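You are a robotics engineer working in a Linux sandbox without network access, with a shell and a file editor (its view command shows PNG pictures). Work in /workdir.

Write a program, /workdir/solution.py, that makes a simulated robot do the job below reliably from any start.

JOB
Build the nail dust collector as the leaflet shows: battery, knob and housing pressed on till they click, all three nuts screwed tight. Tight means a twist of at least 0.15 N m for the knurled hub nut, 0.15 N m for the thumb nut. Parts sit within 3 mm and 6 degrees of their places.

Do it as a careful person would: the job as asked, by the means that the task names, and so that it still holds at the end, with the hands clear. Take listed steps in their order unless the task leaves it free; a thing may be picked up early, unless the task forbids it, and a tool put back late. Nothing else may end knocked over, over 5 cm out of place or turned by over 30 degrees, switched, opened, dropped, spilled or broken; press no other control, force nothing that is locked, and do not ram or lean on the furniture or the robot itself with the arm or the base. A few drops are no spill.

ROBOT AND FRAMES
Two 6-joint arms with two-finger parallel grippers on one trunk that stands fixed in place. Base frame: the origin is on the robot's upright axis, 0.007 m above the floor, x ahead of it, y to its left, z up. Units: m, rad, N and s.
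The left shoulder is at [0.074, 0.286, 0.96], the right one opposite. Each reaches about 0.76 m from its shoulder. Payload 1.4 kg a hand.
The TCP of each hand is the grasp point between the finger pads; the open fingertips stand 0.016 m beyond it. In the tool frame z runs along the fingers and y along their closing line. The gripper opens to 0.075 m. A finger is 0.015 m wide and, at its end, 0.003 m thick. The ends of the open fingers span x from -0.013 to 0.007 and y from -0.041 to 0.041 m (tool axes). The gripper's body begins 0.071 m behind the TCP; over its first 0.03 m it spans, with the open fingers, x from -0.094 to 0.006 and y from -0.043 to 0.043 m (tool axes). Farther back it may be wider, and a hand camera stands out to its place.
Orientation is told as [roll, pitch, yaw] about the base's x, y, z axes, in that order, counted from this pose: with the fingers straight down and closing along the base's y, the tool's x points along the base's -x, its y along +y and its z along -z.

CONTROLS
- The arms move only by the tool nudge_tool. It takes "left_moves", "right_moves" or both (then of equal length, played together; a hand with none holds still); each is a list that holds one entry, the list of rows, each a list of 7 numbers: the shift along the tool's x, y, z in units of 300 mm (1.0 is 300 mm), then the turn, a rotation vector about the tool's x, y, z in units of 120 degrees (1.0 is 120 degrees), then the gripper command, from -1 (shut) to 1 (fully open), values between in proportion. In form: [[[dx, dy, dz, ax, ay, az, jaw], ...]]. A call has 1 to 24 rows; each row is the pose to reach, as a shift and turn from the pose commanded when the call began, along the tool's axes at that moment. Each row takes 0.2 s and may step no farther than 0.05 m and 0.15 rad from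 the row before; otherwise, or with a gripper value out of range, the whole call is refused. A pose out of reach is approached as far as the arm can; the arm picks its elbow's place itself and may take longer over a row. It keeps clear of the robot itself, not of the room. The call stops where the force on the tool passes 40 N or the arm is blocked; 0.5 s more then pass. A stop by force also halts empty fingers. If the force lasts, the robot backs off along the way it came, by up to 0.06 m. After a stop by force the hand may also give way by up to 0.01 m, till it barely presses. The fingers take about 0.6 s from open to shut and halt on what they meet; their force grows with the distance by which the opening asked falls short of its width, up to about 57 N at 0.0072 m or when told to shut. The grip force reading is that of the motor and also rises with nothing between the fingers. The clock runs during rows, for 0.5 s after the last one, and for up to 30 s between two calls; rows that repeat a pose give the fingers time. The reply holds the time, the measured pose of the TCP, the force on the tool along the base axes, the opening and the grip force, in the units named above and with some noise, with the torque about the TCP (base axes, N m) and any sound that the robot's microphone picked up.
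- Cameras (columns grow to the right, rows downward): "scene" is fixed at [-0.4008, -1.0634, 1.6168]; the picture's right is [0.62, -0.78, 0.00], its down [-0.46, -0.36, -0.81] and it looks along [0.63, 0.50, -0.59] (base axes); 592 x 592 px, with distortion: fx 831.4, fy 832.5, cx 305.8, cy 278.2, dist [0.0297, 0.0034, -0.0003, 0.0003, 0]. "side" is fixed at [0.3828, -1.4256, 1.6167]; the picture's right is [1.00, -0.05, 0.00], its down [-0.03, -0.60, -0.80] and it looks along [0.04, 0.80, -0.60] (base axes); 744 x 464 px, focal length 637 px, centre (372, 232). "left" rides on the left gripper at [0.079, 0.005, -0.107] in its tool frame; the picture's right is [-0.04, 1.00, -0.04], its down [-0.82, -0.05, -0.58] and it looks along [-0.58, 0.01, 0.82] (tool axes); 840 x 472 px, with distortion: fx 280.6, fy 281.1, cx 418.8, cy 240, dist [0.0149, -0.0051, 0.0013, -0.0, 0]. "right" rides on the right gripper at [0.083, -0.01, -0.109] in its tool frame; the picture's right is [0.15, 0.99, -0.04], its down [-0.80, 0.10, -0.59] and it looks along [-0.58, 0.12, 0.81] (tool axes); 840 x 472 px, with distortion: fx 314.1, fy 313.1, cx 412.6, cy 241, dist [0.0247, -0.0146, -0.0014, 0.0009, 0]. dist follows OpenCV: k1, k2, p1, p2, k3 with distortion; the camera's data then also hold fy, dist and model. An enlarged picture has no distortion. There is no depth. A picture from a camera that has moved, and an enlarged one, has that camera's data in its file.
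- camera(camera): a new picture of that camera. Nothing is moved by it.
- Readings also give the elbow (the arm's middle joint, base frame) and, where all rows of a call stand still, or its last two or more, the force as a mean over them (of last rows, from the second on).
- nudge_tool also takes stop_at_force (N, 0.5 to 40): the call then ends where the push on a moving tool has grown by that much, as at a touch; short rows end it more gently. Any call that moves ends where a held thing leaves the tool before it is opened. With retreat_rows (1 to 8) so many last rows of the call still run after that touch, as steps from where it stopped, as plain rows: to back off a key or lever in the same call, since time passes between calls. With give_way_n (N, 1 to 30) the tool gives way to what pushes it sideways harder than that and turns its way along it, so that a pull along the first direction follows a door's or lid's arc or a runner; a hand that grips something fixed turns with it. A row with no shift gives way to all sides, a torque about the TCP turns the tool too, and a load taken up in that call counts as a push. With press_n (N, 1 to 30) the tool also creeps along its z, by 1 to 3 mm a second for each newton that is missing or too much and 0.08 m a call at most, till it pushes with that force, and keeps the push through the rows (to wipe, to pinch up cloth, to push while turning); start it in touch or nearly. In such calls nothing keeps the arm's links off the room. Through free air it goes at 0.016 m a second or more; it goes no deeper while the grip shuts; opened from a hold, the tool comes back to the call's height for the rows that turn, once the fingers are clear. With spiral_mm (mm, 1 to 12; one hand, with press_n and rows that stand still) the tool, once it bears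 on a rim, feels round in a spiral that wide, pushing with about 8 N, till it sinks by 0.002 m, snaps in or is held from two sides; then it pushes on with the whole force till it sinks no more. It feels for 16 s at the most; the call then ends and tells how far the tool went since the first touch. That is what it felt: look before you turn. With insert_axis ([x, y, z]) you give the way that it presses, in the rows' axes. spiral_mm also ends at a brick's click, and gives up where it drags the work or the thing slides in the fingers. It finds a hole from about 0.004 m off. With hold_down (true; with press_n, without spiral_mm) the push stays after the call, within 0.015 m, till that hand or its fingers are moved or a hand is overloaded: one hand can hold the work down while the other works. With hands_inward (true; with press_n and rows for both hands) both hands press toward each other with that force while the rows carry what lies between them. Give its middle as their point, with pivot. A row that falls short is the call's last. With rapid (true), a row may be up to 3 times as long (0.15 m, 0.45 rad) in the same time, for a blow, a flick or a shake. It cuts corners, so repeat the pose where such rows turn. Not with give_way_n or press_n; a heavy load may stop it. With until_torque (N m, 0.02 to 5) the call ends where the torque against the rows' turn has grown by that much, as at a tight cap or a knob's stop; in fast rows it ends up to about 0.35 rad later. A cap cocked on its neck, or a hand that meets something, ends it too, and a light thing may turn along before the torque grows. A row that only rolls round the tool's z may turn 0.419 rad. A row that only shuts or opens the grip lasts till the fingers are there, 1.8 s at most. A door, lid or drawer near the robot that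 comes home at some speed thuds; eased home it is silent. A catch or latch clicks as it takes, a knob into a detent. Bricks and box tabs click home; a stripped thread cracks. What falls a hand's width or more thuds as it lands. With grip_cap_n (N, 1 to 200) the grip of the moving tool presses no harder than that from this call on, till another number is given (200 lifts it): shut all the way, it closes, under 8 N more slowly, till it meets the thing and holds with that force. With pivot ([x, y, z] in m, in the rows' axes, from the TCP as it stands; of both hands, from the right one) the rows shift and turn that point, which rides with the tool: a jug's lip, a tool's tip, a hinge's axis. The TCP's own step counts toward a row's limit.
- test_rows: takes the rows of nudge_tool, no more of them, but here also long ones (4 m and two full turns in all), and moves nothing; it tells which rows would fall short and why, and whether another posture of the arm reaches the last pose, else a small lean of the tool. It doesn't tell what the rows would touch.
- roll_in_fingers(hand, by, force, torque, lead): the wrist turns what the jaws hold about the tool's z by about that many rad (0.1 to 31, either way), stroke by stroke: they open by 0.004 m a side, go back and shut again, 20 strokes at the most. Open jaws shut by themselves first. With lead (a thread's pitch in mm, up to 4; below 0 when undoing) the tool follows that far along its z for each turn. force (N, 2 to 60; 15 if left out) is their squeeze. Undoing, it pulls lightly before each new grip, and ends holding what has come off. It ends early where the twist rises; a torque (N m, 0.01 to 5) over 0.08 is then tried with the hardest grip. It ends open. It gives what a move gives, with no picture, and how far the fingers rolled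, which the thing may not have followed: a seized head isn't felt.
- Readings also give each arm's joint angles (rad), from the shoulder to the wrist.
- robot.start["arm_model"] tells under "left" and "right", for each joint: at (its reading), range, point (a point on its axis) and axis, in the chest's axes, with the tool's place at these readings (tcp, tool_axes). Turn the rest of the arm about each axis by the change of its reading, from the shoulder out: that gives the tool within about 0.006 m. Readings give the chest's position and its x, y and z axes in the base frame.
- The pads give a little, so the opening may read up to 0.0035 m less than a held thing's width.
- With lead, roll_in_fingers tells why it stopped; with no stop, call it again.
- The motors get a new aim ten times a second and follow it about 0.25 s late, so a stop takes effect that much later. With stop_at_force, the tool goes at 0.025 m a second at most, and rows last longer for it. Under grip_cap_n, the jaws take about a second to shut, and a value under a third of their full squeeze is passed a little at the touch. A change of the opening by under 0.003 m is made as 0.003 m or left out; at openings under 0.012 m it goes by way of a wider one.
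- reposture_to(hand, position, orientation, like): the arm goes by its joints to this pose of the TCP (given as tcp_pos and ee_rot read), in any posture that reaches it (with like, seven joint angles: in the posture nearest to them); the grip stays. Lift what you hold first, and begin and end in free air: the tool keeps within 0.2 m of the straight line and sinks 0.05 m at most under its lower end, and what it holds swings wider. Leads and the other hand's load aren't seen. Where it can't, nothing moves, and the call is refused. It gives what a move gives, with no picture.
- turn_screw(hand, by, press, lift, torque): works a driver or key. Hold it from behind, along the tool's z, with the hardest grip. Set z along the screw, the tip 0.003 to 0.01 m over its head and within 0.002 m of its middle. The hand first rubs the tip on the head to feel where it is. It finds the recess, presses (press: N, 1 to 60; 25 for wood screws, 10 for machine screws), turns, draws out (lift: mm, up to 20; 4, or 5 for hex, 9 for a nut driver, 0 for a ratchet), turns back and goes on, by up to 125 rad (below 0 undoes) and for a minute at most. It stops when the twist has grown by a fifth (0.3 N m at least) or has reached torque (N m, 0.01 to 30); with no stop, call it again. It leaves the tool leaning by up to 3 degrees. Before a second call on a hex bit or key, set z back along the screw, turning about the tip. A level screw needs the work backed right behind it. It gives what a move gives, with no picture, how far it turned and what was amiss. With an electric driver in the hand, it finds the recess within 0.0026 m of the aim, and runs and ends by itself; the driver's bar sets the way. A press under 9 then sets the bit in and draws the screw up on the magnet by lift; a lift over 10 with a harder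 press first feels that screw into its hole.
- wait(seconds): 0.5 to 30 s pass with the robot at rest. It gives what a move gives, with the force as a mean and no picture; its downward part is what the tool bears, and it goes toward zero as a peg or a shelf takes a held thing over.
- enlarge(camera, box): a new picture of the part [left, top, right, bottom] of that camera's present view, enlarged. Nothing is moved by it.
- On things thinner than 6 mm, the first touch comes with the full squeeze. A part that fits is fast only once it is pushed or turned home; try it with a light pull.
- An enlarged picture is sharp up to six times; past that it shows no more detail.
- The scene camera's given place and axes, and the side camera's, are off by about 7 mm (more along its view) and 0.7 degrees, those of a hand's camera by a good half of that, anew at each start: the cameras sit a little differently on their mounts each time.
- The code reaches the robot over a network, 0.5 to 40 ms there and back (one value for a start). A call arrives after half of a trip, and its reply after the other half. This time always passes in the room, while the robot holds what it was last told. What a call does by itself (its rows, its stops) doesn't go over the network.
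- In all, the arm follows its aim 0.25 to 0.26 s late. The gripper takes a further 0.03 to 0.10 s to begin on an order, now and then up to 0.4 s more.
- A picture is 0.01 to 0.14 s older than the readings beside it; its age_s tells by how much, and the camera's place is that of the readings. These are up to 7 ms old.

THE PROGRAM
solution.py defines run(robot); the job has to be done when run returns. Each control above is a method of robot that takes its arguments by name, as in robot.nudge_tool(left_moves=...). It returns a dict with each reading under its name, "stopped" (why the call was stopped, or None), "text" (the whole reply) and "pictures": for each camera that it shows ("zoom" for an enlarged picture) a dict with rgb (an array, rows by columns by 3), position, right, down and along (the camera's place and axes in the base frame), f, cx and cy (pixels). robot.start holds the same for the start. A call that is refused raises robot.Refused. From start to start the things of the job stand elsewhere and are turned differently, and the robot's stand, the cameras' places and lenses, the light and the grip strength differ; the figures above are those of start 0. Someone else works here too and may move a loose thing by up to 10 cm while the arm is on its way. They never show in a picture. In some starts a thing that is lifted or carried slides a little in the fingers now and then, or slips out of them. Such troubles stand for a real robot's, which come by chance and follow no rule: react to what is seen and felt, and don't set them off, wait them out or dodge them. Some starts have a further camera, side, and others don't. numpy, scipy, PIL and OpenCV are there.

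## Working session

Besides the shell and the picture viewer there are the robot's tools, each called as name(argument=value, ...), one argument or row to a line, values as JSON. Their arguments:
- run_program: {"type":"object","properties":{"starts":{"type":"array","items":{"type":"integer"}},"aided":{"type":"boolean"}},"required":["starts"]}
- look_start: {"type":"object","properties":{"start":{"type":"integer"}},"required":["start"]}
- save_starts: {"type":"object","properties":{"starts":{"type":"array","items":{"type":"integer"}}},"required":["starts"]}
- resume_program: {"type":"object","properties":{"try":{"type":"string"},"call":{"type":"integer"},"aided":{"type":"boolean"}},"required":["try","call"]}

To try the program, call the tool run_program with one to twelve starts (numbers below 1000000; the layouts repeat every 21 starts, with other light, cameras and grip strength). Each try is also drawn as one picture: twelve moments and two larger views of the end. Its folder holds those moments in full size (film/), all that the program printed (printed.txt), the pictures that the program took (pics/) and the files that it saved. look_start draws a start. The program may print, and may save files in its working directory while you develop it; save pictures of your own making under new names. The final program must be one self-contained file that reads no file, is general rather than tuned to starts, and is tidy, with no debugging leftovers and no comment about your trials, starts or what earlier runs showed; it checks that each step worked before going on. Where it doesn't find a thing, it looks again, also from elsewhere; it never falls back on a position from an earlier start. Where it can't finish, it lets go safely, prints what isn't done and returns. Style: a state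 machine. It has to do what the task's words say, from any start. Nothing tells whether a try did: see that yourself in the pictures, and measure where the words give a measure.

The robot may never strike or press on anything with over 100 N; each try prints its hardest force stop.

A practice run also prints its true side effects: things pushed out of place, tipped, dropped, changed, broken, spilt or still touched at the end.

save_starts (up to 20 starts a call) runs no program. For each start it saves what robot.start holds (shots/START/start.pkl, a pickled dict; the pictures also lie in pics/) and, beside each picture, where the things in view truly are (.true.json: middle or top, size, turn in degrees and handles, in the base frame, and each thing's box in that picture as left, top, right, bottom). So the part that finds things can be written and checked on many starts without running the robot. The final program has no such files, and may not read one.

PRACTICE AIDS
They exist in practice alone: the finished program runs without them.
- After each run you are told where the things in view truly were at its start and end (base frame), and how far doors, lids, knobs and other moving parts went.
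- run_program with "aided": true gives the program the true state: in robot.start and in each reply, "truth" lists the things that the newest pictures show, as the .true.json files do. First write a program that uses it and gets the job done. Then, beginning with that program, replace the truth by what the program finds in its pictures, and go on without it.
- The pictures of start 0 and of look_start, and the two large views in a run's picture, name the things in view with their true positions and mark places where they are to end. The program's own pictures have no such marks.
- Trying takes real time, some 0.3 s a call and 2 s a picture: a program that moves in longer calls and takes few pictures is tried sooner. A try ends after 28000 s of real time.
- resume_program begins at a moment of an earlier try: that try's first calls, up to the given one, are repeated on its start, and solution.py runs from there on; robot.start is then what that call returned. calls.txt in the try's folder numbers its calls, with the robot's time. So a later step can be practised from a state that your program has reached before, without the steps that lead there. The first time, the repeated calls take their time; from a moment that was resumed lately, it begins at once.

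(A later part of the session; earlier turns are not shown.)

```bash
cd /workdir && cat src/60_plan.py
```

```text
# ---------------------------------------------------------------- choosing grips, places and paths

PICK_GAPS, RELEASE_GAP = (16 * MM, 9 * MM), 9 * MM
TILTS = np.array([0, 7, -7, 14, -14, 21, -21, 28, -28, 35, -35, 41, -41, 44, 46, -46, 48, 50, -50]) * DEG
TIPS = np.array([(x, 0, z) for z, *ends, _, _ in FINGER[:2] for x in ends]) * MM - PINCH
RELAY_COST = 3.0
CARE = 5.0  # An awkward hand counts more at a seat: it sees the seat badly, and a push bends its wrist.
TRUNK_FRONT = 0.161


class Move(collections.namedtuple("Move", "cost arm thing hand width source goal seat", defaults=[None] * 7)):
    """The hand takes a thing that has the source pose and brings it to the goal, which lies in the seat if one is named."""

    def __bool__(self):
        return self.arm is not None


NO_MOVE = Move(math.inf)


def hold(point, yaw, tilt):
    """The hand's pose for a grip. However it is tilted, the fingertips reach equally far down."""
    R = hand_axes(yaw, tilt)
    return pose(point - UP * (np.min(TIPS @ R[2]) + TIPS[0, 2]) - R @ PINCH, R)


def upright_holds(thing):
    """Poses of the hand in a thing's frame, each with the width between the fingers."""
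    return [(hold(point * thing.scale, yaw, tilt), width * thing.scale)
            for point, width, yaw in thing.kind.grips for tilt in TILTS]


def toppled_holds(thing):
    lying = pose(thing.shape.middle * thing.scale, thing.upper_side @ rot_y(math.pi / 2))
    length, width, height = np.ptp(thing.corners(inv(lying)), axis=0)
    return [(lying @ hold(UP * max(0.0, 8 * MM - height / 2), k * math.pi / 2, tilt), length if k % 2 else width)
            for k in range(4) for tilt in TILTS]


def strain(arm, T, rise=0.04, beyond=8 * MM):
    """How awkward tool poses are for an arm; infinite where it cannot reach so far beyond them and rise from there."""
    T = T.copy()
    T[..., :2, 3] += unit(T[..., :2, 3] - arm.base[:2]) * beyond
    low, high = (inverse(arm.base, raised(T, dz)) - arm.faults[:6] for dz in (0.0, rise))
    spare = np.minimum(leeway(low), leeway(high))
    tilt = np.arccos(np.clip(-T[..., 2, :3] @ rot_y(7 * DEG)[:, 2], -1, 1))
    cost = ((tilt / (25 * DEG)) ** 2 + (T[..., 2, 1] / 0.25) ** 2 + 0.15 * low[..., 5] ** 2
            + ramp(-high[..., 2], -1.0, -0.4) ** 2 + 2 * ramp(-spare, -0.2, 0.0) ** 2)
    return np.where(spare > 0.02, cost, math.inf)


def unlikeness(poses, T, per_metre=1.0):
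    return np.linalg.norm((poses - T) * (1, 1, 1, per_metre), axis=(1, 2))


def distance_from(arm, points):
    return np.linalg.norm(points[..., :2] - arm.base[:2], axis=-1)


def joint_line(arm, a, b):
    poses = [forward(arm.base, q)[0] for q in np.linspace(a, b, 7)]
    steps = [gap(A, B) for A, B in zip(poses, poses[1:])]
    count = int(6 * max(max(norm(d[:3]) / 0.042, norm(d[3:]) / 0.135) for d in steps)) + 1
    return list(np.linspace(a, b, count + 1)[1:])


def lifted(arm, q, height):
    """A posture like q with the tool at least so high."""
    T = forward(arm.base, q)[0]
    if height <= T[2, 3]:
        return q
    straight = inverse(arm.base, raised(T, height - T[2, 3]))
    if leeway(straight) > 0.02:
        return straight
    for _ in range(3):
        p = forward(arm.base, q)[0][:3, 3]
        q = q - np.eye(6)[1] * (height - p[2]) / distance_from(arm, p)
    return q


class Planner:
    CELL, ORIGIN, CELLS = 5 * MM, np.array([0.1, -0.9]), (300, 160)

    def __init__(self, world):
        self.world = world
        self.reserved, self.ignored, self.failed_grips, self.pick_gap = [], [], [], PICK_GAPS[0]

    def clearance(self, body, bodies, limit):
        """How far a body is from the table, the robot's trunk and the other bodies, up to the limit."""
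        shape, scale, T = body
        x, _, z = apply(T, shape.corners * scale).T
        limit = min(limit, z.min() - self.world.table.T[2, 3], np.maximum(x - TRUNK_FRONT, z - self.world.right.base[2]).min())
        for other in bodies:
            limit = separation(body, other, limit)
        return limit

    def crowding(self, T, opening, held, bodies):
        """How tight it is for a hand at T that opens so wide round the held body. The fingertips may brush a board."""
        opening, boards = round(min(opening, FULL_OPENING) / MM), [board.shape for board in self.world.boards]
        hand = hand_shape(opening), 1.0, raised(T, 5 * MM)
        tips = self.clearance(hand, [body for body in bodies + [held] if body[0] not in boards], 4 * MM) / MM
        if tips < 2:
            return math.inf
        tips = self.clearance(hand, [body for body in bodies if body[0] in boards], tips * MM) / MM
        rest = self.clearance((hand_shape(opening, tips=False), 1.0, T), bodies, 14 * MM) / MM
        return math.inf if rest < 3 else ((4 - tips) / 1.5) ** 2 + ((14 - rest) / 6) ** 2

    def cheapest(self, arm, thing, goals, onward, best, seat=None, ghosts=()):
        """The best move of a thing to one of the goals, which have these onward costs, if it beats the best so far."""
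        swivels = np.array([0, -15, 15, -30, 30] if thing.toppled and not arm.load else [0]) * DEG
        if arm.load:
            holds, sources = [(inv(thing.local), arm.width)], thing.T[None]
        elif thing.toppled:
            holds = toppled_holds(thing)
            sources = np.array([pose(thing.middle, rot_z(a)) @ shifted(thing.T, -thing.middle) for a in swivels])
        else:
            holds, sources = upright_holds(thing), turned(thing.T, thing.kind.turns)
        weight, rise = (CARE, seat.mouth + 0.02) if seat else (0.5, 0.04)
        foot, bodies = thing.corners(goals[0])[:, 2].min(), self.world.bodies([thing, *self.ignored]) + list(ghosts)
        take, put = np.zeros((len(holds), len(sources))), np.full((len(holds), len(goals)), math.inf)
        for h, (G, width) in enumerate(holds):
            if not arm.load:
                take[h] = strain(arm, sources @ G, beyond=MM) + 0.1 * unlikeness(sources @ G, arm.T) + 25 * swivels ** 2
                take[h] += sum(3 * (unlikeness(sources @ G, failed, 10) < 0.4) for failed in self.failed_grips)
            lowest = apply(goals[0] @ G, hand_shape(round(width / MM)).corners)[:, 2].min()
            if take[h].min() + np.min(onward) < best.cost and lowest > foot - 3 * MM:
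                put[h] = weight * strain(arm, goals @ G, rise) + onward
        taken, placed = {(0, 0)} if arm.load else set(), set()
        for gain in np.linspace(0, 1.5, 500):
            h = np.argmin(take.min(1) + put.min(1))
            (G, width), s, g = holds[h], take[h].argmin(), put[h].argmin()
            if take[h, s] + put[h, g] + gain >= best.cost:
                break
            if (h, s) not in taken:
                taken.add((h, s))
                take[h, s] += self.crowding(sources[s] @ G, width + self.pick_gap, thing.body(sources[s]), bodies)
                if take[h, s] < math.inf and self.world.hides(thing, (sources[s] @ G @ arm.camera.local)[:3, 3]):
                    take[h, s] += 4
            if (h, g) not in placed and take[h, s] < math.inf:
                placed.add((h, g))
                put[h, g] += self.crowding(goals[g] @ G, width + RELEASE_GAP, thing.body(goals[g]), bodies)
            if take[h, s] + put[h, g] < best.cost:
                best = Move(take[h, s] + put[h, g], arm, thing, sources[s] @ G, width, sources[s], goals[g], seat)
        return best

    def spots(self, thing, attitudes, obstacles):
        """Poses on a grid over the table, for each attitude, and a cost for the lack of flat room round each."""
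        world, roomy, flat = self.world, np.zeros(self.CELLS, np.uint8), np.ones(self.CELLS, np.uint8)

        def hull(points, origin=self.ORIGIN):
            return cv2.convexHull(np.rint((points[:, :2] - origin) / self.CELL).astype(np.int32))

        boards = [apply(board.T, board.shape.corners) for board in world.boards]
        cv2.fillConvexPoly(roomy, hull(np.vstack(boards)), 1)
        delicate = thing.kind.small or thing.kind is CHASSIS
        free = cv2.dilate(roomy, np.ones((3, 3)), iterations=0 if delicate else 6)
        cv2.polylines(flat, [hull(board) for board in boards], True, 0)
        for shape, scale, T in obstacles:
            corners = apply(T, shape.corners * scale)
            taller = corners[:, 2] - world.table.T[2, 3] - thing.shape.high[2]
            outline = hull(corners[taller <= max(0.025, taller.min() + MM)])
            for mask, margin in ((free, 0.02), (roomy, 0.02 + np.clip(taller.max(), 0, 0.09))):
                cv2.fillConvexPoly(mask, outline, 0)
                cv2.polylines(mask, [outline], True, 0, round(margin / self.CELL))
        room = np.dstack([cv2.distanceTransform(mask, cv2.DIST_L2, 3) for mask in (free, roomy, flat)]) * self.CELL
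        cells = 3 * np.argwhere(free[::3, ::3])[:, ::-1]
        places = np.column_stack([self.ORIGIN + cells * self.CELL, np.zeros(len(cells))])
        places[:, 2] = world.ground(places, world.things)
        half = int(thing.shape.extent / self.CELL) + 1
        poses, rooms = [], []
        for R in attitudes:
            T = pose(-R @ thing.shape.middle * thing.scale, R)
            corners, footprint = thing.corners(T), np.zeros((2 * half + 1,) * 2, np.uint8)
            cv2.fillConvexPoly(footprint, hull(corners, -half * self.CELL), 1)
            rooms.append(cv2.erode(room, footprint)[cells[:, 1], cells[:, 0]])
            poses.append(np.tile(raised(T, 3 * MM - corners[:, 2].min()), (len(cells), 1, 1)))
            poses[-1][:, :3, 3] += places
        poses, rooms = np.array(poses), np.minimum(rooms, 1.0) / MM
        lack = np.where(rooms > 6, (np.maximum(0, 25 - rooms) / (14, 14, 12)) ** 2, (math.inf, 5.0, math.inf if delicate else 4.0))
        return poses, lack.sum(-1) + 2 * np.linalg.norm(places - thing.middle, axis=-1)

    def finishing_holds(self, thing, seat):
        """The best few ways to hold a thing in its seat: cost, arm and hold."""
        goals, bodies, found = turned(seat.pose(), seat.turns), self.world.bodies([thing, *self.ignored]), {}
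        holds = upright_holds(thing)
        costs = np.array([[strain(arm, goals @ G, seat.mouth + 0.02) for G, _ in holds] for arm in self.world.arms])
        for a, h, g in np.argwhere(np.isfinite(costs))[np.argsort(costs[np.isfinite(costs)])][:200]:
            if (a, h) not in found and len(found) < 8:
                G, width = holds[h]
                tight = self.crowding(goals[g] @ G, width + RELEASE_GAP, thing.body(goals[g]), bodies)
                if tight < math.inf:
                    found[a, h] = (CARE * costs[a, h, g] + tight, self.world.arms[a], G)
        return list(found.values())

    def relay(self, thing, seat, best=NO_MOVE):
        """The best move to a free spot from where the thing gets to its seat well, unless the given one is better."""
        world = self.world
        finishes = self.finishing_holds(thing, seat) if seat else []
        finishes = finishes or [(0.0, self.nearest_arm(world.chassis), G) for k in (1, 5, 9)
                                for G, _ in upright_holds(thing)[k::len(TILTS)]]
        least = RELAY_COST + min(cost for cost, _, _ in finishes)
        askew = (25 if thing.kind.turns == ROUND else 10) * DEG
        for tilt, extra in [(0.0, 0.0), (askew, 1.0), (math.pi / 2, 4 * RELAY_COST)][:3 if thing.toppled else 1]:
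            if least + extra >= best.cost:
                break
            side = thing.upper_side.T if thing.toppled else np.eye(3)
            yaws = [rot_z(2 * math.pi * k / ROUND) for k in range(ROUND)]
            goals, costs = self.spots(thing, [R @ rot_y(-tilt) @ side for R in yaws],
                                      world.bodies([thing, *world.boards, *self.ignored]) + self.reserved)
            standing = goals @ pose(R=side.T @ rot_y(tilt) @ side)
            onward = np.min([cost + strain(arm, standing @ G) for cost, arm, G in finishes], 0)
            onward = np.tile(onward.reshape(thing.kind.turns, -1, goals.shape[1]).min(0), (thing.kind.turns, 1))
            goals, costs = goals.reshape(-1, 4, 4), (costs + onward + RELAY_COST + extra).ravel()
            for arm in self.free_arms(thing):
                reach = distance_from(arm, goals[:, :3, 3])
                averted = 1 + np.sum(goals[:, :2, 2] * (goals[:, :2, 3] - arm.base[:2]), 1) / reach
                total = costs + (tilt > askew) * (((reach - 0.4) / 0.08) ** 2 + 3 * averted)
                handy = np.argsort(total + (np.maximum(0, reach - 0.45) / 0.1) ** 2)[:3000]
                best = self.cheapest(arm, thing, goals[handy], total[handy], best)
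        return best

    def free_arms(self, thing):
        return [arm for arm in self.world.arms if arm.load is thing] or sorted(
            self.world.arms, key=lambda arm: distance_from(arm, thing.middle))

    def nearest_arm(self, thing):
        return min(self.world.arms, key=lambda arm: distance_from(arm, thing.middle))

    def direct(self, thing, goals, seat=None):
        best = NO_MOVE
        for arm in self.free_arms(thing):
            best = self.cheapest(arm, thing, goals, 0.0, best, seat)
        return best

    def bring(self, thing, seat):
        """The next move of a thing on the way to its seat."""
        return self.relay(thing, seat, NO_MOVE if thing.toppled else self.direct(thing, turned(seat.pose(), seat.turns), seat))

    def berth(self):
        """A better place for the chassis, if there is one. It leaves room for a hand that leans over to a far part."""
        world, chassis = self.world, self.world.chassis

        def remoteness(T):
            reach = distance_from(self.nearest_arm(chassis), (T @ (FAN_X * MM, 0, 0, 1))[..., :3])
            return (np.maximum(0, np.abs(reach - 0.41) - 0.03) / 0.035) ** 2

        def covers(point, radius):
            local = np.abs(np.einsum("nij,ni->nj", poses[:, :2, :2], point[:2] - poses[:, :2, 3]))
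            return np.linalg.norm(np.maximum(0, local - chassis.shape.high[:2] * chassis.scale), axis=1) < radius

        attitudes = [rot_z(heading(chassis.T[:3, 0]) + turn * DEG) for turn in (0, -10, 10)]
        poses, costs = self.spots(chassis, attitudes, [])
        poses, costs = poses.reshape(-1, 4, 4), (0.4 * costs + remoteness(poses) + RELAY_COST + [[0], [0.2], [0.2]]).ravel()
        for thing in world.loose():
            costs += covers(thing.middle, thing.shape.extent + 0.02) * (0.3 if thing.toppled else 0.5 + 35 * thing.shape.extent)
            outward = (thing.middle - self.nearest_arm(thing).base) * (1, 1, 0)
            if norm(outward) > 0.63:
                costs += 8 * covers(thing.middle - 0.135 * unit(outward), 0.05)
        return poses[costs.argmin()] if costs.min() < remoteness(chassis.T) else None

    def in_the_way(self, but):
        """The loose things that lie where room is reserved, or could not be taken once that room is filled."""
        def hemmed_in(thing):
            goals = raised(turned(thing.T, 1 if thing.toppled else thing.kind.turns), 0.01)
            return not any(self.cheapest(arm, thing, goals, 0.0, Move(8.0), None, self.reserved) for arm in self.world.arms)

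        gaps = [(min(separation(thing.body(), ghost, 0.15) for ghost in self.reserved), thing)
                for thing in self.world.loose() if thing.kind is not but]
        return [thing for room, thing in gaps if room < 0.01 or (room < 0.15 and but is HOUSING and hemmed_in(thing))]

    def hindrances(self, thing, errand):
        """Loose things that stand in the way of an errand with this one. As each is named, the errand's room is reserved."""
        reserved = self.reserved
        others = sorted(set(self.world.loose()) - {thing}, key=lambda other: norm(other.middle - thing.middle))
        for group in [[other] for other in others] + [[other for other in others if other.kind.small], others]:
            self.reserved, self.ignored = reserved, group
            move, self.ignored = errand(), []
            if move and group:
                room = [(hand_shape(round((move.width + self.pick_gap) / MM)), 1.0, move.hand), thing.body(move.goal)]
                self.reserved = reserved + room
                yield min(group, key=lambda other: min(separation(other.body(), body, 0.3) for body in room))

    def stroke(self, seat):
        """The longest turn that an arm can give a nut in one grip: the arm, and the hand's poses in the nut's frame."""
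        nut, best, turner = seat.thing, [], None
        (point, width, _), bodies = nut.kind.grips[0], self.world.bodies([nut])
        for arm, tilt in itertools.product(self.free_arms(nut), TILTS[TILTS >= 0]):
            run, longest = [], best
            for yaw in heading(seat.pose()[:3, :3].T @ (nut.middle - arm.base)) + np.arange(2.0, -2.0, -0.135):
                G = hold(point * nut.scale, yaw, tilt)
                T = seat.pose() @ G
                fits = strain(arm, T) < math.inf and self.crowding(T, width + 0.012, nut.body(seat.pose()), bodies) < 2
                run = run + [G] if fits else []
                longest = max(longest, run, key=len)
            if len(longest) > 1.1 * len(best):
                best, turner = longest, arm
        if len(best) < 4:
            raise Setback(f"no arm can turn the {nut.name}")
        return turner, np.array(best)

    def path(self, arm, T, opening):
        """Postures that lead to a tool pose over whatever is in the way, no higher than needed."""
        ends, bodies = [arm.true_q, inverse(arm.base, T)], self.world.bodies([arm.load])

        def room(H):
            limit = self.clearance((hand_shape(round(opening / MM)), 1.0, H), bodies, 0.02)
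            return self.clearance(arm.load.body(H @ arm.load.local), bodies, limit) if arm.load else limit

        needed = [min(0.008, room(arm.T) - 4 * MM), 0.016, min(0.008, room(T) - 4 * MM)]
        heights = min(arm.T[2, 3], T[2, 3]) + np.arange(0, 0.32, 0.015)
        for share, height in itertools.product((1.0, 0.3), heights):
            stops = [ends[0], *(lifted(arm, q, height) for q in ends), ends[1]]
            legs = [[] if a is b else joint_line(arm, a, b) for a, b in zip(stops, stops[1:])]
            if all(room(H) >= min(least, least * share) for first, leg, least in zip(stops, legs, needed)
                   for H in dense([forward(arm.base, q)[0] for q in [first] + leg], 0.02)):
                return sum(legs, [])
        raise Setback(f"the {arm.side} arm has no clear path")
```

```bash
cd /workdir && cat src/45_motion.py src/50_kit.py
```

```text
# ---------------------------------------------------------------- moving an arm

class Setback(Exception):
    """A step did not go as planned."""


class Arm(Posed):
    """An arm's readings and commands. T is where its tool is believed to be in truth."""
    OFFSET = np.array([20, 20, 20, 25, 25, 50]) * 1e-3
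    SLACK = np.array([2.5, 1.2, 1.5, 4, 4, 6]) * 1e-3
    SAG = np.array([3, 4, 12]) * 1e-3
    SLACK_TRAVEL = np.array([0.01, 0.1, 0.1, 0.05, 0.02, 0.02])

    def __init__(self, robot, belief, side):
        self.robot, self.belief, self.side = robot, belief, side
        self.sign = 1 if side == "right" else -1
        chest, model = np.array(robot.start["chest position"]), robot.start["arm_model"][side]
        self.base = chest + (0.06, -0.3 * self.sign, 0.0)
        self.faults = np.zeros(15)
        self.states = belief.enlist(self, np.concatenate([self.OFFSET, self.SLACK, self.SAG]))
        self.q, self.force, self.opening, self.load, self.clicked = None, np.zeros(3), FULL_OPENING, None, False
        self.read(robot.start)
        U, _, V = np.linalg.svd(np.array(model["tool_axes"]).T)
        self.note(pose(chest + model["tcp"], U @ V))
        self.aim = self.reading
        self.camera = Camera(belief, side, robot.start["pictures"][side], self)

    def read(self, reply):
        roll, pitch, yaw = reply[self.side + "_ee_rot"]
        self.note(pose(reply[self.side + "_tcp_pos"], rot_z(yaw) @ rot_y(pitch) @ rot_x(roll) @ rot_y(math.pi)))
        self.width, self.squeeze = reply[self.side + "_gripper_width"], reply[self.side + "_grip_force"]
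        self.grips = self.width > 0.4 * MM and self.squeeze > 0.6
        heard = str(reply.get("heard"))
        self.clicked = (self.clicked or "snap" in heard or "click" in heard) and "pop" not in heard
        before, self.force = self.force, np.array(reply[self.side + "_contact_force"])
        self.doubt(max(0.0, norm(self.force - before) - 3) / 4)

    def doubt(self, times):
        """The joints may have given way by so many times their slack."""
        slack = self.states[6:12]
        self.belief.P[slack, slack] += (times * self.SLACK) ** 2

    def note(self, reading):
        """Takes a new reading of the tool's pose. What was known of the joints' slack fades as they move."""
        q = inverse(self.base, reading)
        if self.q is not None:
            moved = np.abs(q - self.q)
            kept = np.exp(-(moved + 0.1 * moved.max()) / self.SLACK_TRAVEL)
            slack, P = self.states[6:12], self.belief.P
            self.faults[6:12] *= kept
            P[slack] *= kept[:, None]
            P[:, slack] *= kept
            P[slack, slack] += (1 - kept ** 2) * self.SLACK ** 2
        self.reading, self.q = reading, q
        self.effect = self.fault_effect(q)
        self.correct(0.0)

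    def fault_effect(self, q):
        """How offsets, slack and sag under the arm's own weight add to the joint angles."""
        _, points, axes = forward(self.base, q)
        middles = [(points[1] + points[2]) / 2, (points[2] + points[3]) / 2, points[4] + 0.04 * axes[5]]
        weights = [-14.4 * UP, -9.6 * UP, -14.4 * UP]
        effect = np.hstack([np.eye(6), np.eye(6), np.zeros((6, 3))])
        for i in range(3):
            effect[i + 1, 12 + i] = np.cross(middles[i:] - points[i + 1], weights[i:]).sum(0) @ axes[1]
        return effect

    def correct(self, change):
        self.faults += change
        self.true_q = self.q + self.effect @ self.faults
        self.T = forward(self.base, self.true_q)[0]

    def jacobian(self):
        T, points, axes = forward(self.base, self.true_q)
        J = np.zeros((6, Belief.SIZE))
        J[:, self.states] = np.vstack([np.cross(axes, T[:3, 3] - points).T, axes.T]) @ self.effect
        return J

    def within_reach(self, T):
        q = inverse(self.base, T)
        bent = q + max(0.0, JOINT_LOW[2] - q[2]) * np.array([0, -0.49, 1, -0.51, 0, 0])
        return T if leeway(q) > 0 else forward(self.base, np.clip(bent, JOINT_LOW, JOINT_HIGH))[0]

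    def aims_for(self, postures):
        """The commands that lead the arm, which is now in free air, through these true joint angles."""
        lag = inverse(self.base, self.aim) - self.q
        return [forward(self.base, q + lag - self.fault_effect(q) @ self.faults)[0] for q in postures]

    def play(self, aims, opening=None, pace=0.045, **options):
        """Commands these poses one after the other, by pace (m) a row. Tells why it was stopped, if it was."""
        self.opening = self.opening if opening is None else min(opening, FULL_OPENING)
        aims = dense([self.aim] + [self.within_reach(aim) for aim in aims], pace)
        for first in range(0, len(aims), 18):
            steps = [inv(self.aim) @ aim for aim in aims[first:first + 18]]
            rows = [[*(S[:3, 3] / 0.3), *(rot_log(S[:3, :3]) / (120 * DEG)), 2 * self.opening / FULL_OPENING - 1]
                    for S in steps]
            reply = self.robot.nudge_tool(**{self.side + "_moves": [np.array(rows).tolist()]}, **options)
            self.read(reply)
            self.aim = self.reading if reply["stopped"] else aims[first + len(steps) - 1]
            if reply["stopped"]:
                return reply["stopped"]
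        return None

    def move(self, aims, opening=None, pace=0.045):
        stopped = self.play(aims, opening, pace)
        if stopped:
            raise Setback(f"the {self.side} arm was stopped: {stopped}")

    def rise(self, dz, pace=0.015):
        self.move([raised(self.aim, dz)], pace=pace)

    def relax(self, dz=0.0):
        """Ends whatever push the tool gives, and rises by so much."""
        self.move([raised(self.reading, dz)] * 2, pace=0.006)

    def go(self, T, gain=1.0, pace=0.01):
        """Moves the tool straight towards a true pose, and lets it come to rest."""
        self.move([nudged(self.aim, gap(T, self.T) * gain)] * 3, pace=pace)

    def jaws(self, opening):
        if self.play([self.aim] * (3 if opening else 1), opening):
            self.play([self.aim] * 2, opening)

    def pinch(self, opening):
        """Closes the fingers lightly on a soft thing, at about this opening. They may overshoot, and then need time or a new run-up."""
        for attempt in range(8):
            if attempt:
                self.jaws(opening + (6 + attempt) * MM)
            for _ in range(5):
                before = self.width
                if not self.play([self.aim] * 10, opening) and abs(self.width - before) < 0.15 * MM:
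                    break
            if -0.3 * MM < self.width - opening < 0.9 * MM:
                if self.squeeze > 1.7:
                    return
                opening -= 0.15 * MM


def dense(poses, pace=0.045):
    """The poses after the first, with as many between them as the rows' limits need."""
    rows = []
    for A, B in zip(poses, poses[1:]):
        d = gap(B, A)
        count = int(max(norm(d[:3]) / pace, norm(d[3:]) / 0.145)) + 1
        rows += [nudged(A, d * (k + 1) / count) for k in range(count)]
    return rows


# ---------------------------------------------------------------- the parts, how they are held and where they go

ROUND = 24
CLICK, RAM, THREAD = "pressed on till it clicks", "used crosswise to press the housing home", "screwed tight"


class Kind:
    """turns: how often it looks the same in a full turn. grips: (point in mm, width in mm, yaws in degrees).
    repeats: shifts along its x (mm) after which it looks much the same."""

    def __init__(self, name, shape, colour, turns, grips, count=1, flips=False, repeats=()):
        self.name, self.shape, self.colour, self.turns, self.count = name, shape, colour, turns, count
        self.grips = [(np.array(point) * MM, width * MM, yaw * DEG) for point, width, yaws in grips for yaw in yaws]
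        self.flip = pose(2 * shape.middle, rot_x(math.pi)) if flips else None
        self.small = shape.extent < 0.04
        self.least_score = 0.5 if self.small else 0.4
        self.lookalikes = [pose((x * MM, 0, 0)) for x in repeats] + [pose(R=rot_z(90 * DEG))] * (turns == 2 and not self.small)

    def attitudes(self, dropped):
        """The ways in which it may lie about. A large part that was dropped may lean on something."""
        step = (30 if self.turns == ROUND else 10 if self.small or dropped else 6) * DEG
        if not self.grips:
            return [rot_z(yaw * DEG) for yaw in range(-120, -59, 3)]
        ways = [(np.eye(3), self.turns)]
        if self.turns == ROUND:
            ways += [(rot_y(90 * DEG), 1 if self.flip is None else 2), (rot_y(35 * DEG), 1)]
        elif self.small:
            ways += [(rot_y(90 * DEG) @ rot_z(k * math.pi / 8), 1) for k in range(8)]
        elif dropped:
            ways += [(rot_exp(rot_z(k * math.pi / 3 / ring)[0] * 14 * DEG * ring), self.turns) for ring in (1, 2) for k in range(6 * ring)]
        return [rot_z(yaw) @ R for R, turns in ways for yaw in np.arange(0, 2 * math.pi / turns - 1e-6, step)]


CHASSIS = Kind("chassis", chassis_shape(), GREY, 1, [((68, y, 22), 54, (90, 270)) for y in (-40, 0, 40)])
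KNOB = Kind("knob", knob_shape(), PINK, ROUND, [((0, 0, 9.5), 22, [0])])
BATTERY = Kind("battery", battery_shape(), GREEN, 2, [((0, 0, 29), 46, [0]), ((0, 0, 29), 34, [90])])
DAMPER = Kind("damper", ring_shape(6.97, 10.75, BLUE), BLUE, ROUND, [((0, 0, 8.5), 14, [0])], 4, True)
MOTOR = Kind("motor", motor_shape(), BLACK, 4, [((0, 0, 12.5), 34, range(0, 90, 15))])
IMPELLER = Kind("impeller", impeller_shape(), GREEN, 6, [((0, 0, 17.5), 32, range(0, 60, 15))])
HUB_NUT = Kind("hub nut", ring_shape(10.9, 12.15, BRASS), BRASS, ROUND, [((0, 0, 9.5), 22, [0])], 1, True)
HOUSING = Kind("housing", housing_shape(), GREY, 2, [((58, y, 50), 8, (90, 270)) for y in (0, -25, 25)]
               + [((x, 58, 50), 8, (0, 180)) for x in (-30, 30)])
FILTER = Kind("filter", filter_shape(), BLACK, 2, [((35, 0, 18), 3, (90, 270)), ((35, 0, 18), 32, (0, 180))])
GRILLE = Kind("grille", grille_shape(), PINK, 2, [((0, 0, 12.5), 12, [90]), ((0, 0, 12.5), 60, [0])], repeats=span(14))
THUMB_NUT = Kind("thumb nut", ring_shape(11.45, 13.1, BLACK), BLACK, ROUND, [((0, 0, 9.5), 23, [0])], 2, True)
LEAFLET = Kind("leaflet", leaflet_shape(), PAPER, 1, [])
KIT = [IMPELLER, GRILLE, FILTER, MOTOR, CHASSIS, LEAFLET, HOUSING, BATTERY, KNOB, HUB_NUT, DAMPER, THUMB_NUT]


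def turned(T, count):
    return np.array([T @ pose(R=rot_z(2 * math.pi * k / count)) for k in range(count)])


class Thing(Frame):
    def __init__(self, belief, kind):
        super().__init__(belief, None, np.eye(4), np.zeros(6))
        self.kind, self.name, self.shape = kind, kind.name, kind.shape
        self.known, self.dropped, self.seat, self.score, self.scaled = False, False, None, 1.0, kind is not LEAFLET

    @property
    def scale(self):
        return self.belief.scale if self.scaled else 1.0

    @property
    def middle(self):
        return apply(self.T, self.shape.middle * self.scale)

    @property
    def toppled(self):
        return self.kind.small and lean(self.T) > 45 * DEG

    @property
    def upper_side(self):
        """Which side is up while it is toppled, as a turn about its own axis."""
        yaw = heading(self.T[2])
        return rot_z(yaw if self.kind.turns == ROUND else yaw - wrap(yaw, math.pi / 2))

    def corners(self, T=None):
        return apply(self.T if T is None else T, self.shape.corners * self.scale)

    def body(self, T=None):
        return self.shape, self.scale, self.T if T is None else T


class Board(Frame):
    THICKNESS = 8 * MM
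    known = True

    def __init__(self, belief, side):
        super().__init__(belief, None, np.eye(4), np.zeros(6))
        self.half, self.shape = side / 2, Shape(15)
        self.shape.box(span(self.half / MM), span(self.half / MM), (0, self.THICKNESS / MM), SLATE)
        self.shape.done()

    def lay(self, table, landmark, local):
        """Puts it on the table, as well known as the landmark beside it."""
        self.put(landmark, table.T @ local, spread((2, 2, 30), (10, 10, 1)))
        self.attach(table)
        self.pin(local, spread((1e4, 1e4, 0.1), (0.02, 0.02, 1e3)))

    def body(self):
        return self.shape, 1.0, self.T


class Seat:
    """Where a part goes on its host (mm), how far it slides in (mm), and how it is made fast."""

    def __init__(self, kind, landmarks, place, depth, fixing=None, turns=None, yaw=0.0):
        self.kind, self.landmarks, self.host, self.fixing = kind, landmarks, landmarks[0], fixing
        self.place, self.depth, self.turns, self.yaw = np.array(place) * MM, depth * MM, turns or kind.turns, yaw
        self.thing, self.done = None, False

    def pose(self, above=0.0):
        return self.host.T @ pose(self.place * self.host.scale + UP * above, rot_z(self.yaw))

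    @property
    def mouth(self):
        return self.depth * self.host.scale

    def nearest(self, T, above=0.0):
        """The pose over this seat that is the least turned from T."""
        own = self.pose(above)
        yaw = heading((inv(own) @ T)[:3, 0])
        return own @ pose(R=rot_z(yaw if self.turns == ROUND else yaw - wrap(yaw, 2 * math.pi / self.turns)))

    def misfit(self, thing):
        """How far a thing is beside and above this seat, and how far it is turned from it."""
        d = inv(self.nearest(thing.T)) @ thing.T
        return norm(d[:2, 3]), d[2, 3], norm(rot_log(d[:3, :3]))

    @property
    def proud(self):
        """How high a thing may seem to rest here: a nut on its thread, the housing on its clips."""
        return self.mouth - 1.5 * MM if self.fixing == THREAD else 6 * MM if self.kind is HOUSING else 4 * MM

    def holds(self, thing):
        beside, above, turn = self.misfit(thing)
        return beside < 4 * MM and turn < 8 * DEG and above + 0.5 * turn * thing.shape.extent < self.proud


def leaflet_steps(chassis, motor, impeller, housing, grille):
    """The housing clicks only under a push on its middle, so the grille serves as a bar across its rim."""
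    posts = [(FAN_X + x, y, PLATE_TOP) for x in span(POST) for y in span(POST)]
    return [Seat(KNOB, [chassis], (*KNOB_SHAFT, 34), 10, CLICK),
            Seat(BATTERY, [chassis], (*BAY, BAY_FLOOR), POD_TOP - BAY_FLOOR, CLICK),
            *[Seat(DAMPER, [chassis], post, 22) for post in posts],
            Seat(MOTOR, [chassis], (FAN_X, 0, 23), 11),
            Seat(IMPELLER, [motor, chassis], (0, 0, 18), 29, turns=ROUND),
            Seat(HUB_NUT, [motor, impeller, chassis], (0, 0, 36), 11, THREAD),
            Seat(HOUSING, [chassis], (FAN_X, 0, PLATE_TOP), 10),
            Seat(GRILLE, [housing, chassis], (0, 0, 72), 18, RAM, yaw=90 * DEG),
            Seat(FILTER, [housing, chassis], (0, 0, 62), 10),
            Seat(GRILLE, [housing, chassis], (0, 0, 72), 18),
            *[Seat(THUMB_NUT, [housing, grille, chassis], (0, y, 77), 13, THREAD) for y in span(STUD_Y)]]
```

```bash
cd /workdir && cat src/25_parts.py && sed -n 1,70p src/30_vision.py && cat dr sm lg && cat exp/dev.py
```

```text
# ---------------------------------------------------------------- the kit, in mm at its nominal size

FAN_X, POST, PLATE_TOP, POD_TOP, BAY_FLOOR, STUD_Y = -28, 40, 12, 32.9, 19, 71
BAY, KNOB_SHAFT = (68, 26), (68.2, -36)


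def span(half, middle=0.0):
    return middle - half, middle + half


def quarter_turns(x=0.0, first=0.0):
    return [pose((x, 0, 0), rot_z(first + k * math.pi / 2)) for k in range(4)]


def chassis_shape():
    s = Shape(2.5)
    s.box(span(94), span(64), (0, 2), SLATE, edges="")
    s.box(span(100), span(70), (1, PLATE_TOP - 0.1), SLATE, 3.4)
    s.box((41, 95.3), span(58.9), (PLATE_TOP - 0.5, POD_TOP), GREY, 0.4, edges="y")
    s.box((46.15, 90.15), span(64.05), (PLATE_TOP - 0.5, POD_TOP), GREY, 0.4, edges="x")
    for x, y in itertools.product((46.15, 90.15), span(58.9)):
        s.cylinder(x, y, (PLATE_TOP, POD_TOP), 5.15, GREY, edges="z")
    s.patch((49.8, 85.4), (2.4, 48.4), POD_TOP, HOLE)
    s.pin(*KNOB_SHAFT, (POD_TOP, 43.7))
    for place in quarter_turns(FAN_X):
        s.pin(*apply(place, (POST, POST, 0))[:2], (PLATE_TOP, 33.75))
        foot, shoulder, ridge = (apply(place, rectangle(span(x, 55.55), span(y), z))
                                 for x, y, z in ((2.12, 19.85, PLATE_TOP), (2.12, 19.85, 17.5), (0.97, 19.1, 20.75)))
        s.prism(foot, shoulder, WHITE, edges="bz")
        s.prism(shoulder, ridge, WHITE, edges="tz")
    return s.done()


def housing_shape():
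    s = Shape(3)
    for k, place in enumerate(quarter_turns()):
        s.box((58, 62), span(62), (0, 72), GREY, 0.5, "yz" if k % 2 else "y", place)
        s.box((54, 58), span(40), (59, 62), GREY, 0.0, "", place)
        for i in range(-4, 5):
            s.patch((-28.4, -6.7), span(2.4, 11.05 * i), 62, BLACK, place @ pose(R=rot_y(math.pi / 2)))
    for k in (-1, 1):
        s.box(span(12), (k * 61, k * 80), (62, 72), GREY, 1.0)
        s.pin(0, k * STUD_Y, (72, 88.7))
    return s.done()


def filter_shape():
    s = Shape(2.5)
    for place in quarter_turns():
        s.box((53.3, 57.3), span(57.3), (0, 10), BLACK, 0.6, "y", place)
    s.box(span(53.3), span(53.3), (0, 8), WHITE, edges="")
    for k in (-1, 1):
        s.box(span(1.4, k * 35), span(16), (0, 26), BLACK, 0.6)
    return s.done()


def grille_shape():
    s = Shape(2.5)
    for k in (-1, 1):
        s.box(span(62), (k * 56, k * 62), (0, 4), PINK, 0.6, "x")
        s.box((k * 53.2, k * 62), span(57), (0, 4), PINK, 0.6, "y")
        s.box(span(12), (k * 59, k * 80), (0, 4), PINK, 1.2)
        s.hole(0, k * STUD_Y, 4, 3.6)
    for i in range(-3, 4):
        s.box(span(3, 14 * i), span(57), (0, 4), PINK, 0.6, "y")
    s.box(span(6), span(30), (4, 18), PINK, 3)
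    return s.done()


def motor_shape():
    s = Shape(1.5)
    for place in quarter_turns(first=math.pi / 4):
        x, y, _ = apply(place, (POST * math.sqrt(2), 0, 0))
        s.box((16, 50.5), span(5), (0, 3.65), BLACK, 0.6, "x", place)
        s.cylinder(x, y, (0, 3.6), 8, BLACK, bevel=0.5)
        s.hole(x, y, 3.6, 3.5, material=CREASE)
    s.cylinder(0, 0, (0, 18.2), 17.3, STEEL, edges="tz", bevel=0.6)
    s.pin(0, 0, (18.2, 46.8))
    return s.done()


def impeller_shape():
    s = Shape(1.5)
    s.cylinder(0, 0, (0, 18), 16, GREEN, bevel=0.5)
    s.hole(0, 0, 18, 3.35)
    s.hole(0, 0, 0, 3.35, -1)
    for k in range(6):
        s.box((14, 46.8), span(9.8), (0.3, 1), GREEN, 0.3, place=pose((0, 0, 5.5), rot_z(k * math.pi / 3) @ rot_x(24 * DEG)))
    return s.done()


def battery_shape():
    s = Shape(1.5)
    s.box(span(16.9), span(22.85), (0, 30.8), BLACK, 1.5, "bz")
    s.box(span(16.9), span(22.85), (27.3, 43.3), GREEN, 3.5, "tz")
    for place, (x, y) in zip(quarter_turns(), [(16.9, 21), (22.85, 15)] * 2):
        s.border(*apply(place, [(x, -y, 30.8), (x, y, 30.8)]), place[:3, 0], -UP, GREEN)
    return s.done()


def knob_shape():
    s = Shape(0.7)
    s.cylinder(0, 0, (0, 14.2), 11.1, PINK, edges="bz", bevel=1.0)
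    s.cylinder(0, 0, (13, 14.2), 11.1, PINK, edges="t")
    s.cylinder(0, 0, (14.2, 16.4), 11.1, PINK, 9.1, edges="t")
    s.hole(0, 0, 0, 3.35, -1)
    return s.done()


def ring_shape(radius, height, material):
    s = Shape(0.6)
    s.cylinder(0, 0, (0, height), radius, material, bevel=radius / 20)
    s.hole(0, 0, height, 3.35)
    s.hole(0, 0, 0, 3.35, -1)
    return s.done()


def leaflet_shape():
    s = Shape(6, creases=False)
    s.box(span(210), (0, 297), (-2, 0), PAPER, place=pose((0, -70, 2), rot_x(62 * DEG)))
    return s.done()


# ---------------------------------------------------------------- pictures and edge fitting

def ramp(x, low, high):
    return np.clip((x - low) / (high - low), 0, 1)


def likeness(rgb, material):
    """How well colours suit a material (0 to 1), and a value that falls where the material ends."""
    r, g, b = np.moveaxis(np.log(rgb + 12), -1, 0)
    light = (r + g + b) / 3
    tint = np.maximum(np.abs(r - g), np.abs(b - g) * 0.8)
    if material == BLUE:
        value = b - (r + g) / 2
        return ramp(value, 0.3, 0.55) * ramp(b - g, 0.15, 0.3), value
    if material == PINK:
        return ramp(r - g, 0.1, 0.22) * ramp(b - g + 0.25 * (r - g), -0.05, 0.05), r - g + 0.5 * (b - g)
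    if material == GREEN:
        return ramp(g - r, 0.14, 0.3) * ramp(g - b, -0.14, -0.03), g - r + 0.3 * (g - b)
    if material == BRASS:
        return ramp(r - b, 0.3, 0.6), r - b
    if material == BLACK:
        return ramp(-light, -4.75, -4.25) * ramp(-tint, -0.4, -0.25), -light
    if material == SLATE:
        return ramp(-tint, -0.35, -0.2) * ramp(b - r, -0.35, -0.15), b - r - light
    if material == GREY:
        return ramp(-tint, -0.3, -0.17) * ramp(light, 3.9, 4.4) * ramp(b - r, -0.35, -0.2), None
    if material == WHITE:
        return ramp(-tint, -0.3, -0.17) * ramp(light, 4.0, 4.6), light
    if material == PAPER:
        return ramp(-tint, -0.22, -0.12) * ramp(light, 4.5, 4.9), None
    return np.ones_like(light), (-light if material == HOLE else None)


def contrast(inside, outside):
    step = inside - outside
    grey = step.mean(-1, keepdims=True)
    return np.sqrt(grey[..., 0] ** 2 + np.sum((step - grey) ** 2, -1))


def edge_response(inside, outside, material, step):
    """How much two colours look like the inside and the outside of an edge of that material (0 to 1)."""
    strength = (step / (3.0 + 0.02 * (inside + outside).mean(-1))) ** 2
    suits, value = likeness(inside, material)
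    response = strength / (strength + 2) * (0.25 + 0.75 * suits)
    if value is not None:
        response *= 0.15 + 0.85 * ramp(value - likeness(outside, material)[1], -0.02, 0.04)
    return response


class View:
    """An undistorted picture."""

    def __init__(self, picture):
        self.rgb = picture["rgb"].astype(np.float32)
        self.f = picture["f"]
        self.centre = np.array([picture["cx"], picture["cy"]]) - 0.5
        self.size = np.array(self.rgb.shape[1::-1])
        self.blurred = {}

    def project(self, points):
        return points[..., :2] / np.maximum(points[..., 2:], 1e-3) * self.f + self.centre

    def ray(self, uv):
        return np.append((np.asarray(uv) - self.centre) / self.f, 1.0)

    def contains(self, uv, border=3):
        return np.all((uv > border) & (uv < self.size - 1 - border), -1)

cd /workdir; cat src/*.py > tools/lib.py; export OMP_NUM_THREADS=1; a=${1:-0}; b=${2:-20}; (python tools/dry.py $(seq $a 2 $b) > /tmp/a.txt 2>&1 &  python tools/dry.py $(seq $((a+1)) 2 $b) >/tmp/b.txt 2>&1; wait); cat /tmp/a.txt /tmp/b.txt | grep -v "is built" | uniq -c | cut -c6-170
#!/usr/bin/env python3
"""sm RUN : one line of states per try, and the setbacks"""
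import sys,glob,re
for d in sorted(glob.glob(f'/workdir/runs/{sys.argv[1]}*'),key=lambda d:int(re.findall(r'start(\d+)',d)[0])):
    L=open(d+'/my.txt').read().split('\n'); out=[]; S=[]; last=''
    for l in L:
        if 'STATE carry' in l: w=l.split(' cost')[0].split(); out.append(w[-2][:3]+w[-1][0].upper()+('' if ' seat ' in l else '~'))
        if 'SETBACK' in l: out.append('!'); S.append('   '+l[:150].replace('SETBACK ',''))
        if 'cpu' in l: last=l.split('scale')[1]
    st=int(re.findall(r'start(\d+)',d)[0])
    print(d.split('/')[-1],'L%d'%(st%21),L[-2][:40],last,' '.join(out))
    if S: print('\n'.join(S[:int(sys.argv[2]) if len(sys.argv)>2 else 5]))
#!/usr/bin/env python3
"""lg RUN_START first last [regex]: log lines of these calls"""
import sys,re
r,s=sys.argv[1].split('_'); a,b=int(sys.argv[2]),int(sys.argv[3]); pat=sys.argv[4] if len(sys.argv)>4 else ''
for l in open(f'/workdir/runs/{r}_start{s}/my.txt'):
    m=re.match(r'\[(\d+) (p\d+) \d+s\]',l)
    if m and a<=int(m[1])<=b and re.search(pat,l):
        l=l[m.end():]; l=re.sub(r' M \[.*?\]','',l) if 'M' not in pat else l
        print(m[1],m[2],re.sub(r'\s+',' ',l.replace(',','')).replace('[ ','[').replace(' ]',']')[:150])

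import pickle, sys, traceback, os, time as _time
np.set_printoptions(precision=1, suppress=True, linewidth=220)
START = int(os.getcwd().split('start')[-1].split('_')[0]) if 'start' in os.getcwd() else 0
class Recorder:
    def __init__(s, robot):
        s._r = robot; s.start = robot.start; s.Refused = robot.Refused; s.truth = robot.start.get('truth')
        s._f = open('log.pkl', 'wb'); s._save('start', {}, robot.start); s.n = 0; s.real = 0; s.pics = 0; s.t = 0; s.last = robot.start
        global REC, OUT, FITS; REC = s; OUT = open('my.txt', 'w'); FITS = open('fits.pkl', 'wb')
    def _save(s, name, kw, r):
        d = dict(r); d['pictures'] = {k: {a: b for a, b in v.items() if a != 'rgb'} for k, v in r['pictures'].items()}
        pickle.dump((name, kw, d), s._f); s._f.flush()
    def __getattr__(s, name):
        def f(**kw):
            if os.path.exists('/workdir/STOP') or _time.time() - T0 > LIMIT: say('TIMEOUT'); raise Quit
            t = _time.time(); s.n += 1
            r = getattr(s._r, name)(**kw); s.real += _time.time() - t; s._save(name, kw, r); s.pics += len(r['pictures'])
            if r.get('truth'): s.truth = r['truth']
            if 'time' in r:
                s.t = r['time']; s.last = r
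                extra = {k: v for k, v in r.items() if k not in s.start and k != 'truth' and not any(x in k for x in ('mean force', 'joints allow', 'stops so', 'stopped'))}
                h = 'left' if 'left_moves' in kw else 'right'; rows = kw.get(h + '_moves', [[]])[0]
                say('     mv', h[0], len(rows), 'F', r[h + '_contact_force'], 'M', r[h + '_ft_torque'], 'w', round(r[h + '_gripper_width'] * 1e3, 1), r[h + '_grip_force'], 'z', r[h + '_tcp_pos'][2])
                if r['stopped'] or extra: say('   CALL', name, '|', r['stopped'], extra)
            return r
        return f
class Quit(BaseException): pass
T0 = _time.time(); LIMIT = 9000
def say(*a):
    print(f'[{REC.n} p{REC.pics} {REC.t:.0f}s]', *a, file=OUT, flush=True)
TRUE = {'collector chassis': CHASSIS, 'fan housing': HOUSING, 'pleated filter': FILTER, 'top grille': GRILLE, 'fan motor': MOTOR, 'impeller': IMPELLER, 'battery pack': BATTERY, 'speed knob': KNOB, 'fan damper': DAMPER, 'knurled hub nut': HUB_NUT, 'thumb nut': THUMB_NUT}
def truth_of(thing):
    c = [t for t in (REC.truth or []) if TRUE.get(t['name']) is thing.kind]
    return min(c, key=lambda t: norm(np.array(t['centre']) - thing.middle)) if c else None
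def err(thing):
    t = truth_of(thing)
    return f"err {(thing.middle - t['centre']) * 1e3} tilt {lean(thing.T) / DEG:.0f}/{t['tilt']}" if t else f'tilt {lean(thing.T) / DEG:.0f}'
def wrapm(cls, name):
    def deco(g):
        f = getattr(cls, name); setattr(cls, name, lambda self, *a, **k: g(f, self, *a, **k))
    return deco
@wrapm(World, 'sight')
def _(f, self, camera, view, thing, *a):
    thing.fit = None; ref = camera.parent or camera; before = thing.seen_from(ref); ok = f(self, camera, view, thing, *a); F = thing.fit
    if F:
        say('    sight', camera.name[0], thing.name, 'ok' if ok else 'NO', '%.2f sh %.2f su %.0f' % (F.score, F.share, F.surprise), gap(thing.seen_from(ref), before) * 1e3, err(thing))
        pickle.dump((REC.pics, thing.name, thing.scale, F.T, F.score, ok), FITS); FITS.flush()
    return ok
@wrapm(World, 'sight_load')
def _(f, self, arm, view, slip):
    ok = f(self, arm, view, slip); t = arm.load; say('    held', t.name, 'ok' if ok else 'NO', '%.2f/%.2f' % (t.still.score, t.score), err(t))
    pickle.dump((REC.pics, t.name, t.scale, t.seen_from(arm.camera), t.still.score, ok), FITS); return ok
@wrapm(Scout, 'examine')
def _(f, self, camera, thing, place, *a, **k):
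    ok = f(self, camera, thing, place, *a, **k); F = self.fit
    say('    exam', camera.name, thing.name, 'ok' if ok else 'NO', F and '%.2f sh %.2f' % (F.score, F.share), place * 1e3, err(thing) if ok else '')
    if F: pickle.dump((REC.pics, thing.name, thing.scale, F.T, F.score, ok), FITS); FITS.flush()
    return ok
@wrapm(Hands, 'watch')
def _(f, self, arm, thing, landmarks=(), **k):
    f(self, arm, thing, landmarks, **k)
    if landmarks and JOB.seat:
        d = inv(JOB.seat.nearest(thing.T)) @ thing.T; say('   fit', gap(thing.T, JOB.seat.nearest(thing.T)) * 1e3, 'lag', gap(arm.aim, arm.reading)[:3] * 1e3, 'F', arm.force)
def _state(name):
    @wrapm(Job, name)
    def _(f, self):
        m = self.move; s = self.seat
        say('STATE', name, s and s.kind.name, *([m.thing.name, m.arm.side, 'cost %.1f' % m.cost, 'seat' if m.seat else m.goal[:2, 3] * 1e3, 'r %.2f' % distance_from(m.arm, m.thing.middle), 'tilt %.0f' % (math.acos(-m.hand[2, 2].clip(-1, 1)) / DEG), 'w %.0f' % (m.width * 1e3)] if name in ('approach', 'carry') else []),
            *(['scale %.3f cpu %.0f real %.0f' % (self.world.belief.scale, _time.process_time(), _time.time() - T0)] if name in ('choose', 'finish') else []))
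        try: return f(self)
        except Setback as e: say('SETBACK', name, e); raise
        except Exception: say('SETBACK BUG', traceback.format_exc()); raise
for _s in State:
    if _s.name != 'END': _state(_s.name.lower())
def run(robot):
    global JOB
    JOB = Job(Recorder(robot))
    JOB.MOST_SETBACKS = 5
    try: JOB.run()
    except Quit: print('quit')
    say('END', sum(s.done for s in JOB.seats), len(JOB.seats))
SKIP, UPTO = 0, 15
@wrapm(Job, 'survey')
def _(f, self):
    r = f(self)
    for s in self.seats[:SKIP]: s.done = True
    return r
@wrapm(Job, 'choose')
def _(f, self):
    if UPTO < 15 and all(s.done for s in self.seats[:UPTO]): raise Quit
    return f(self)
```

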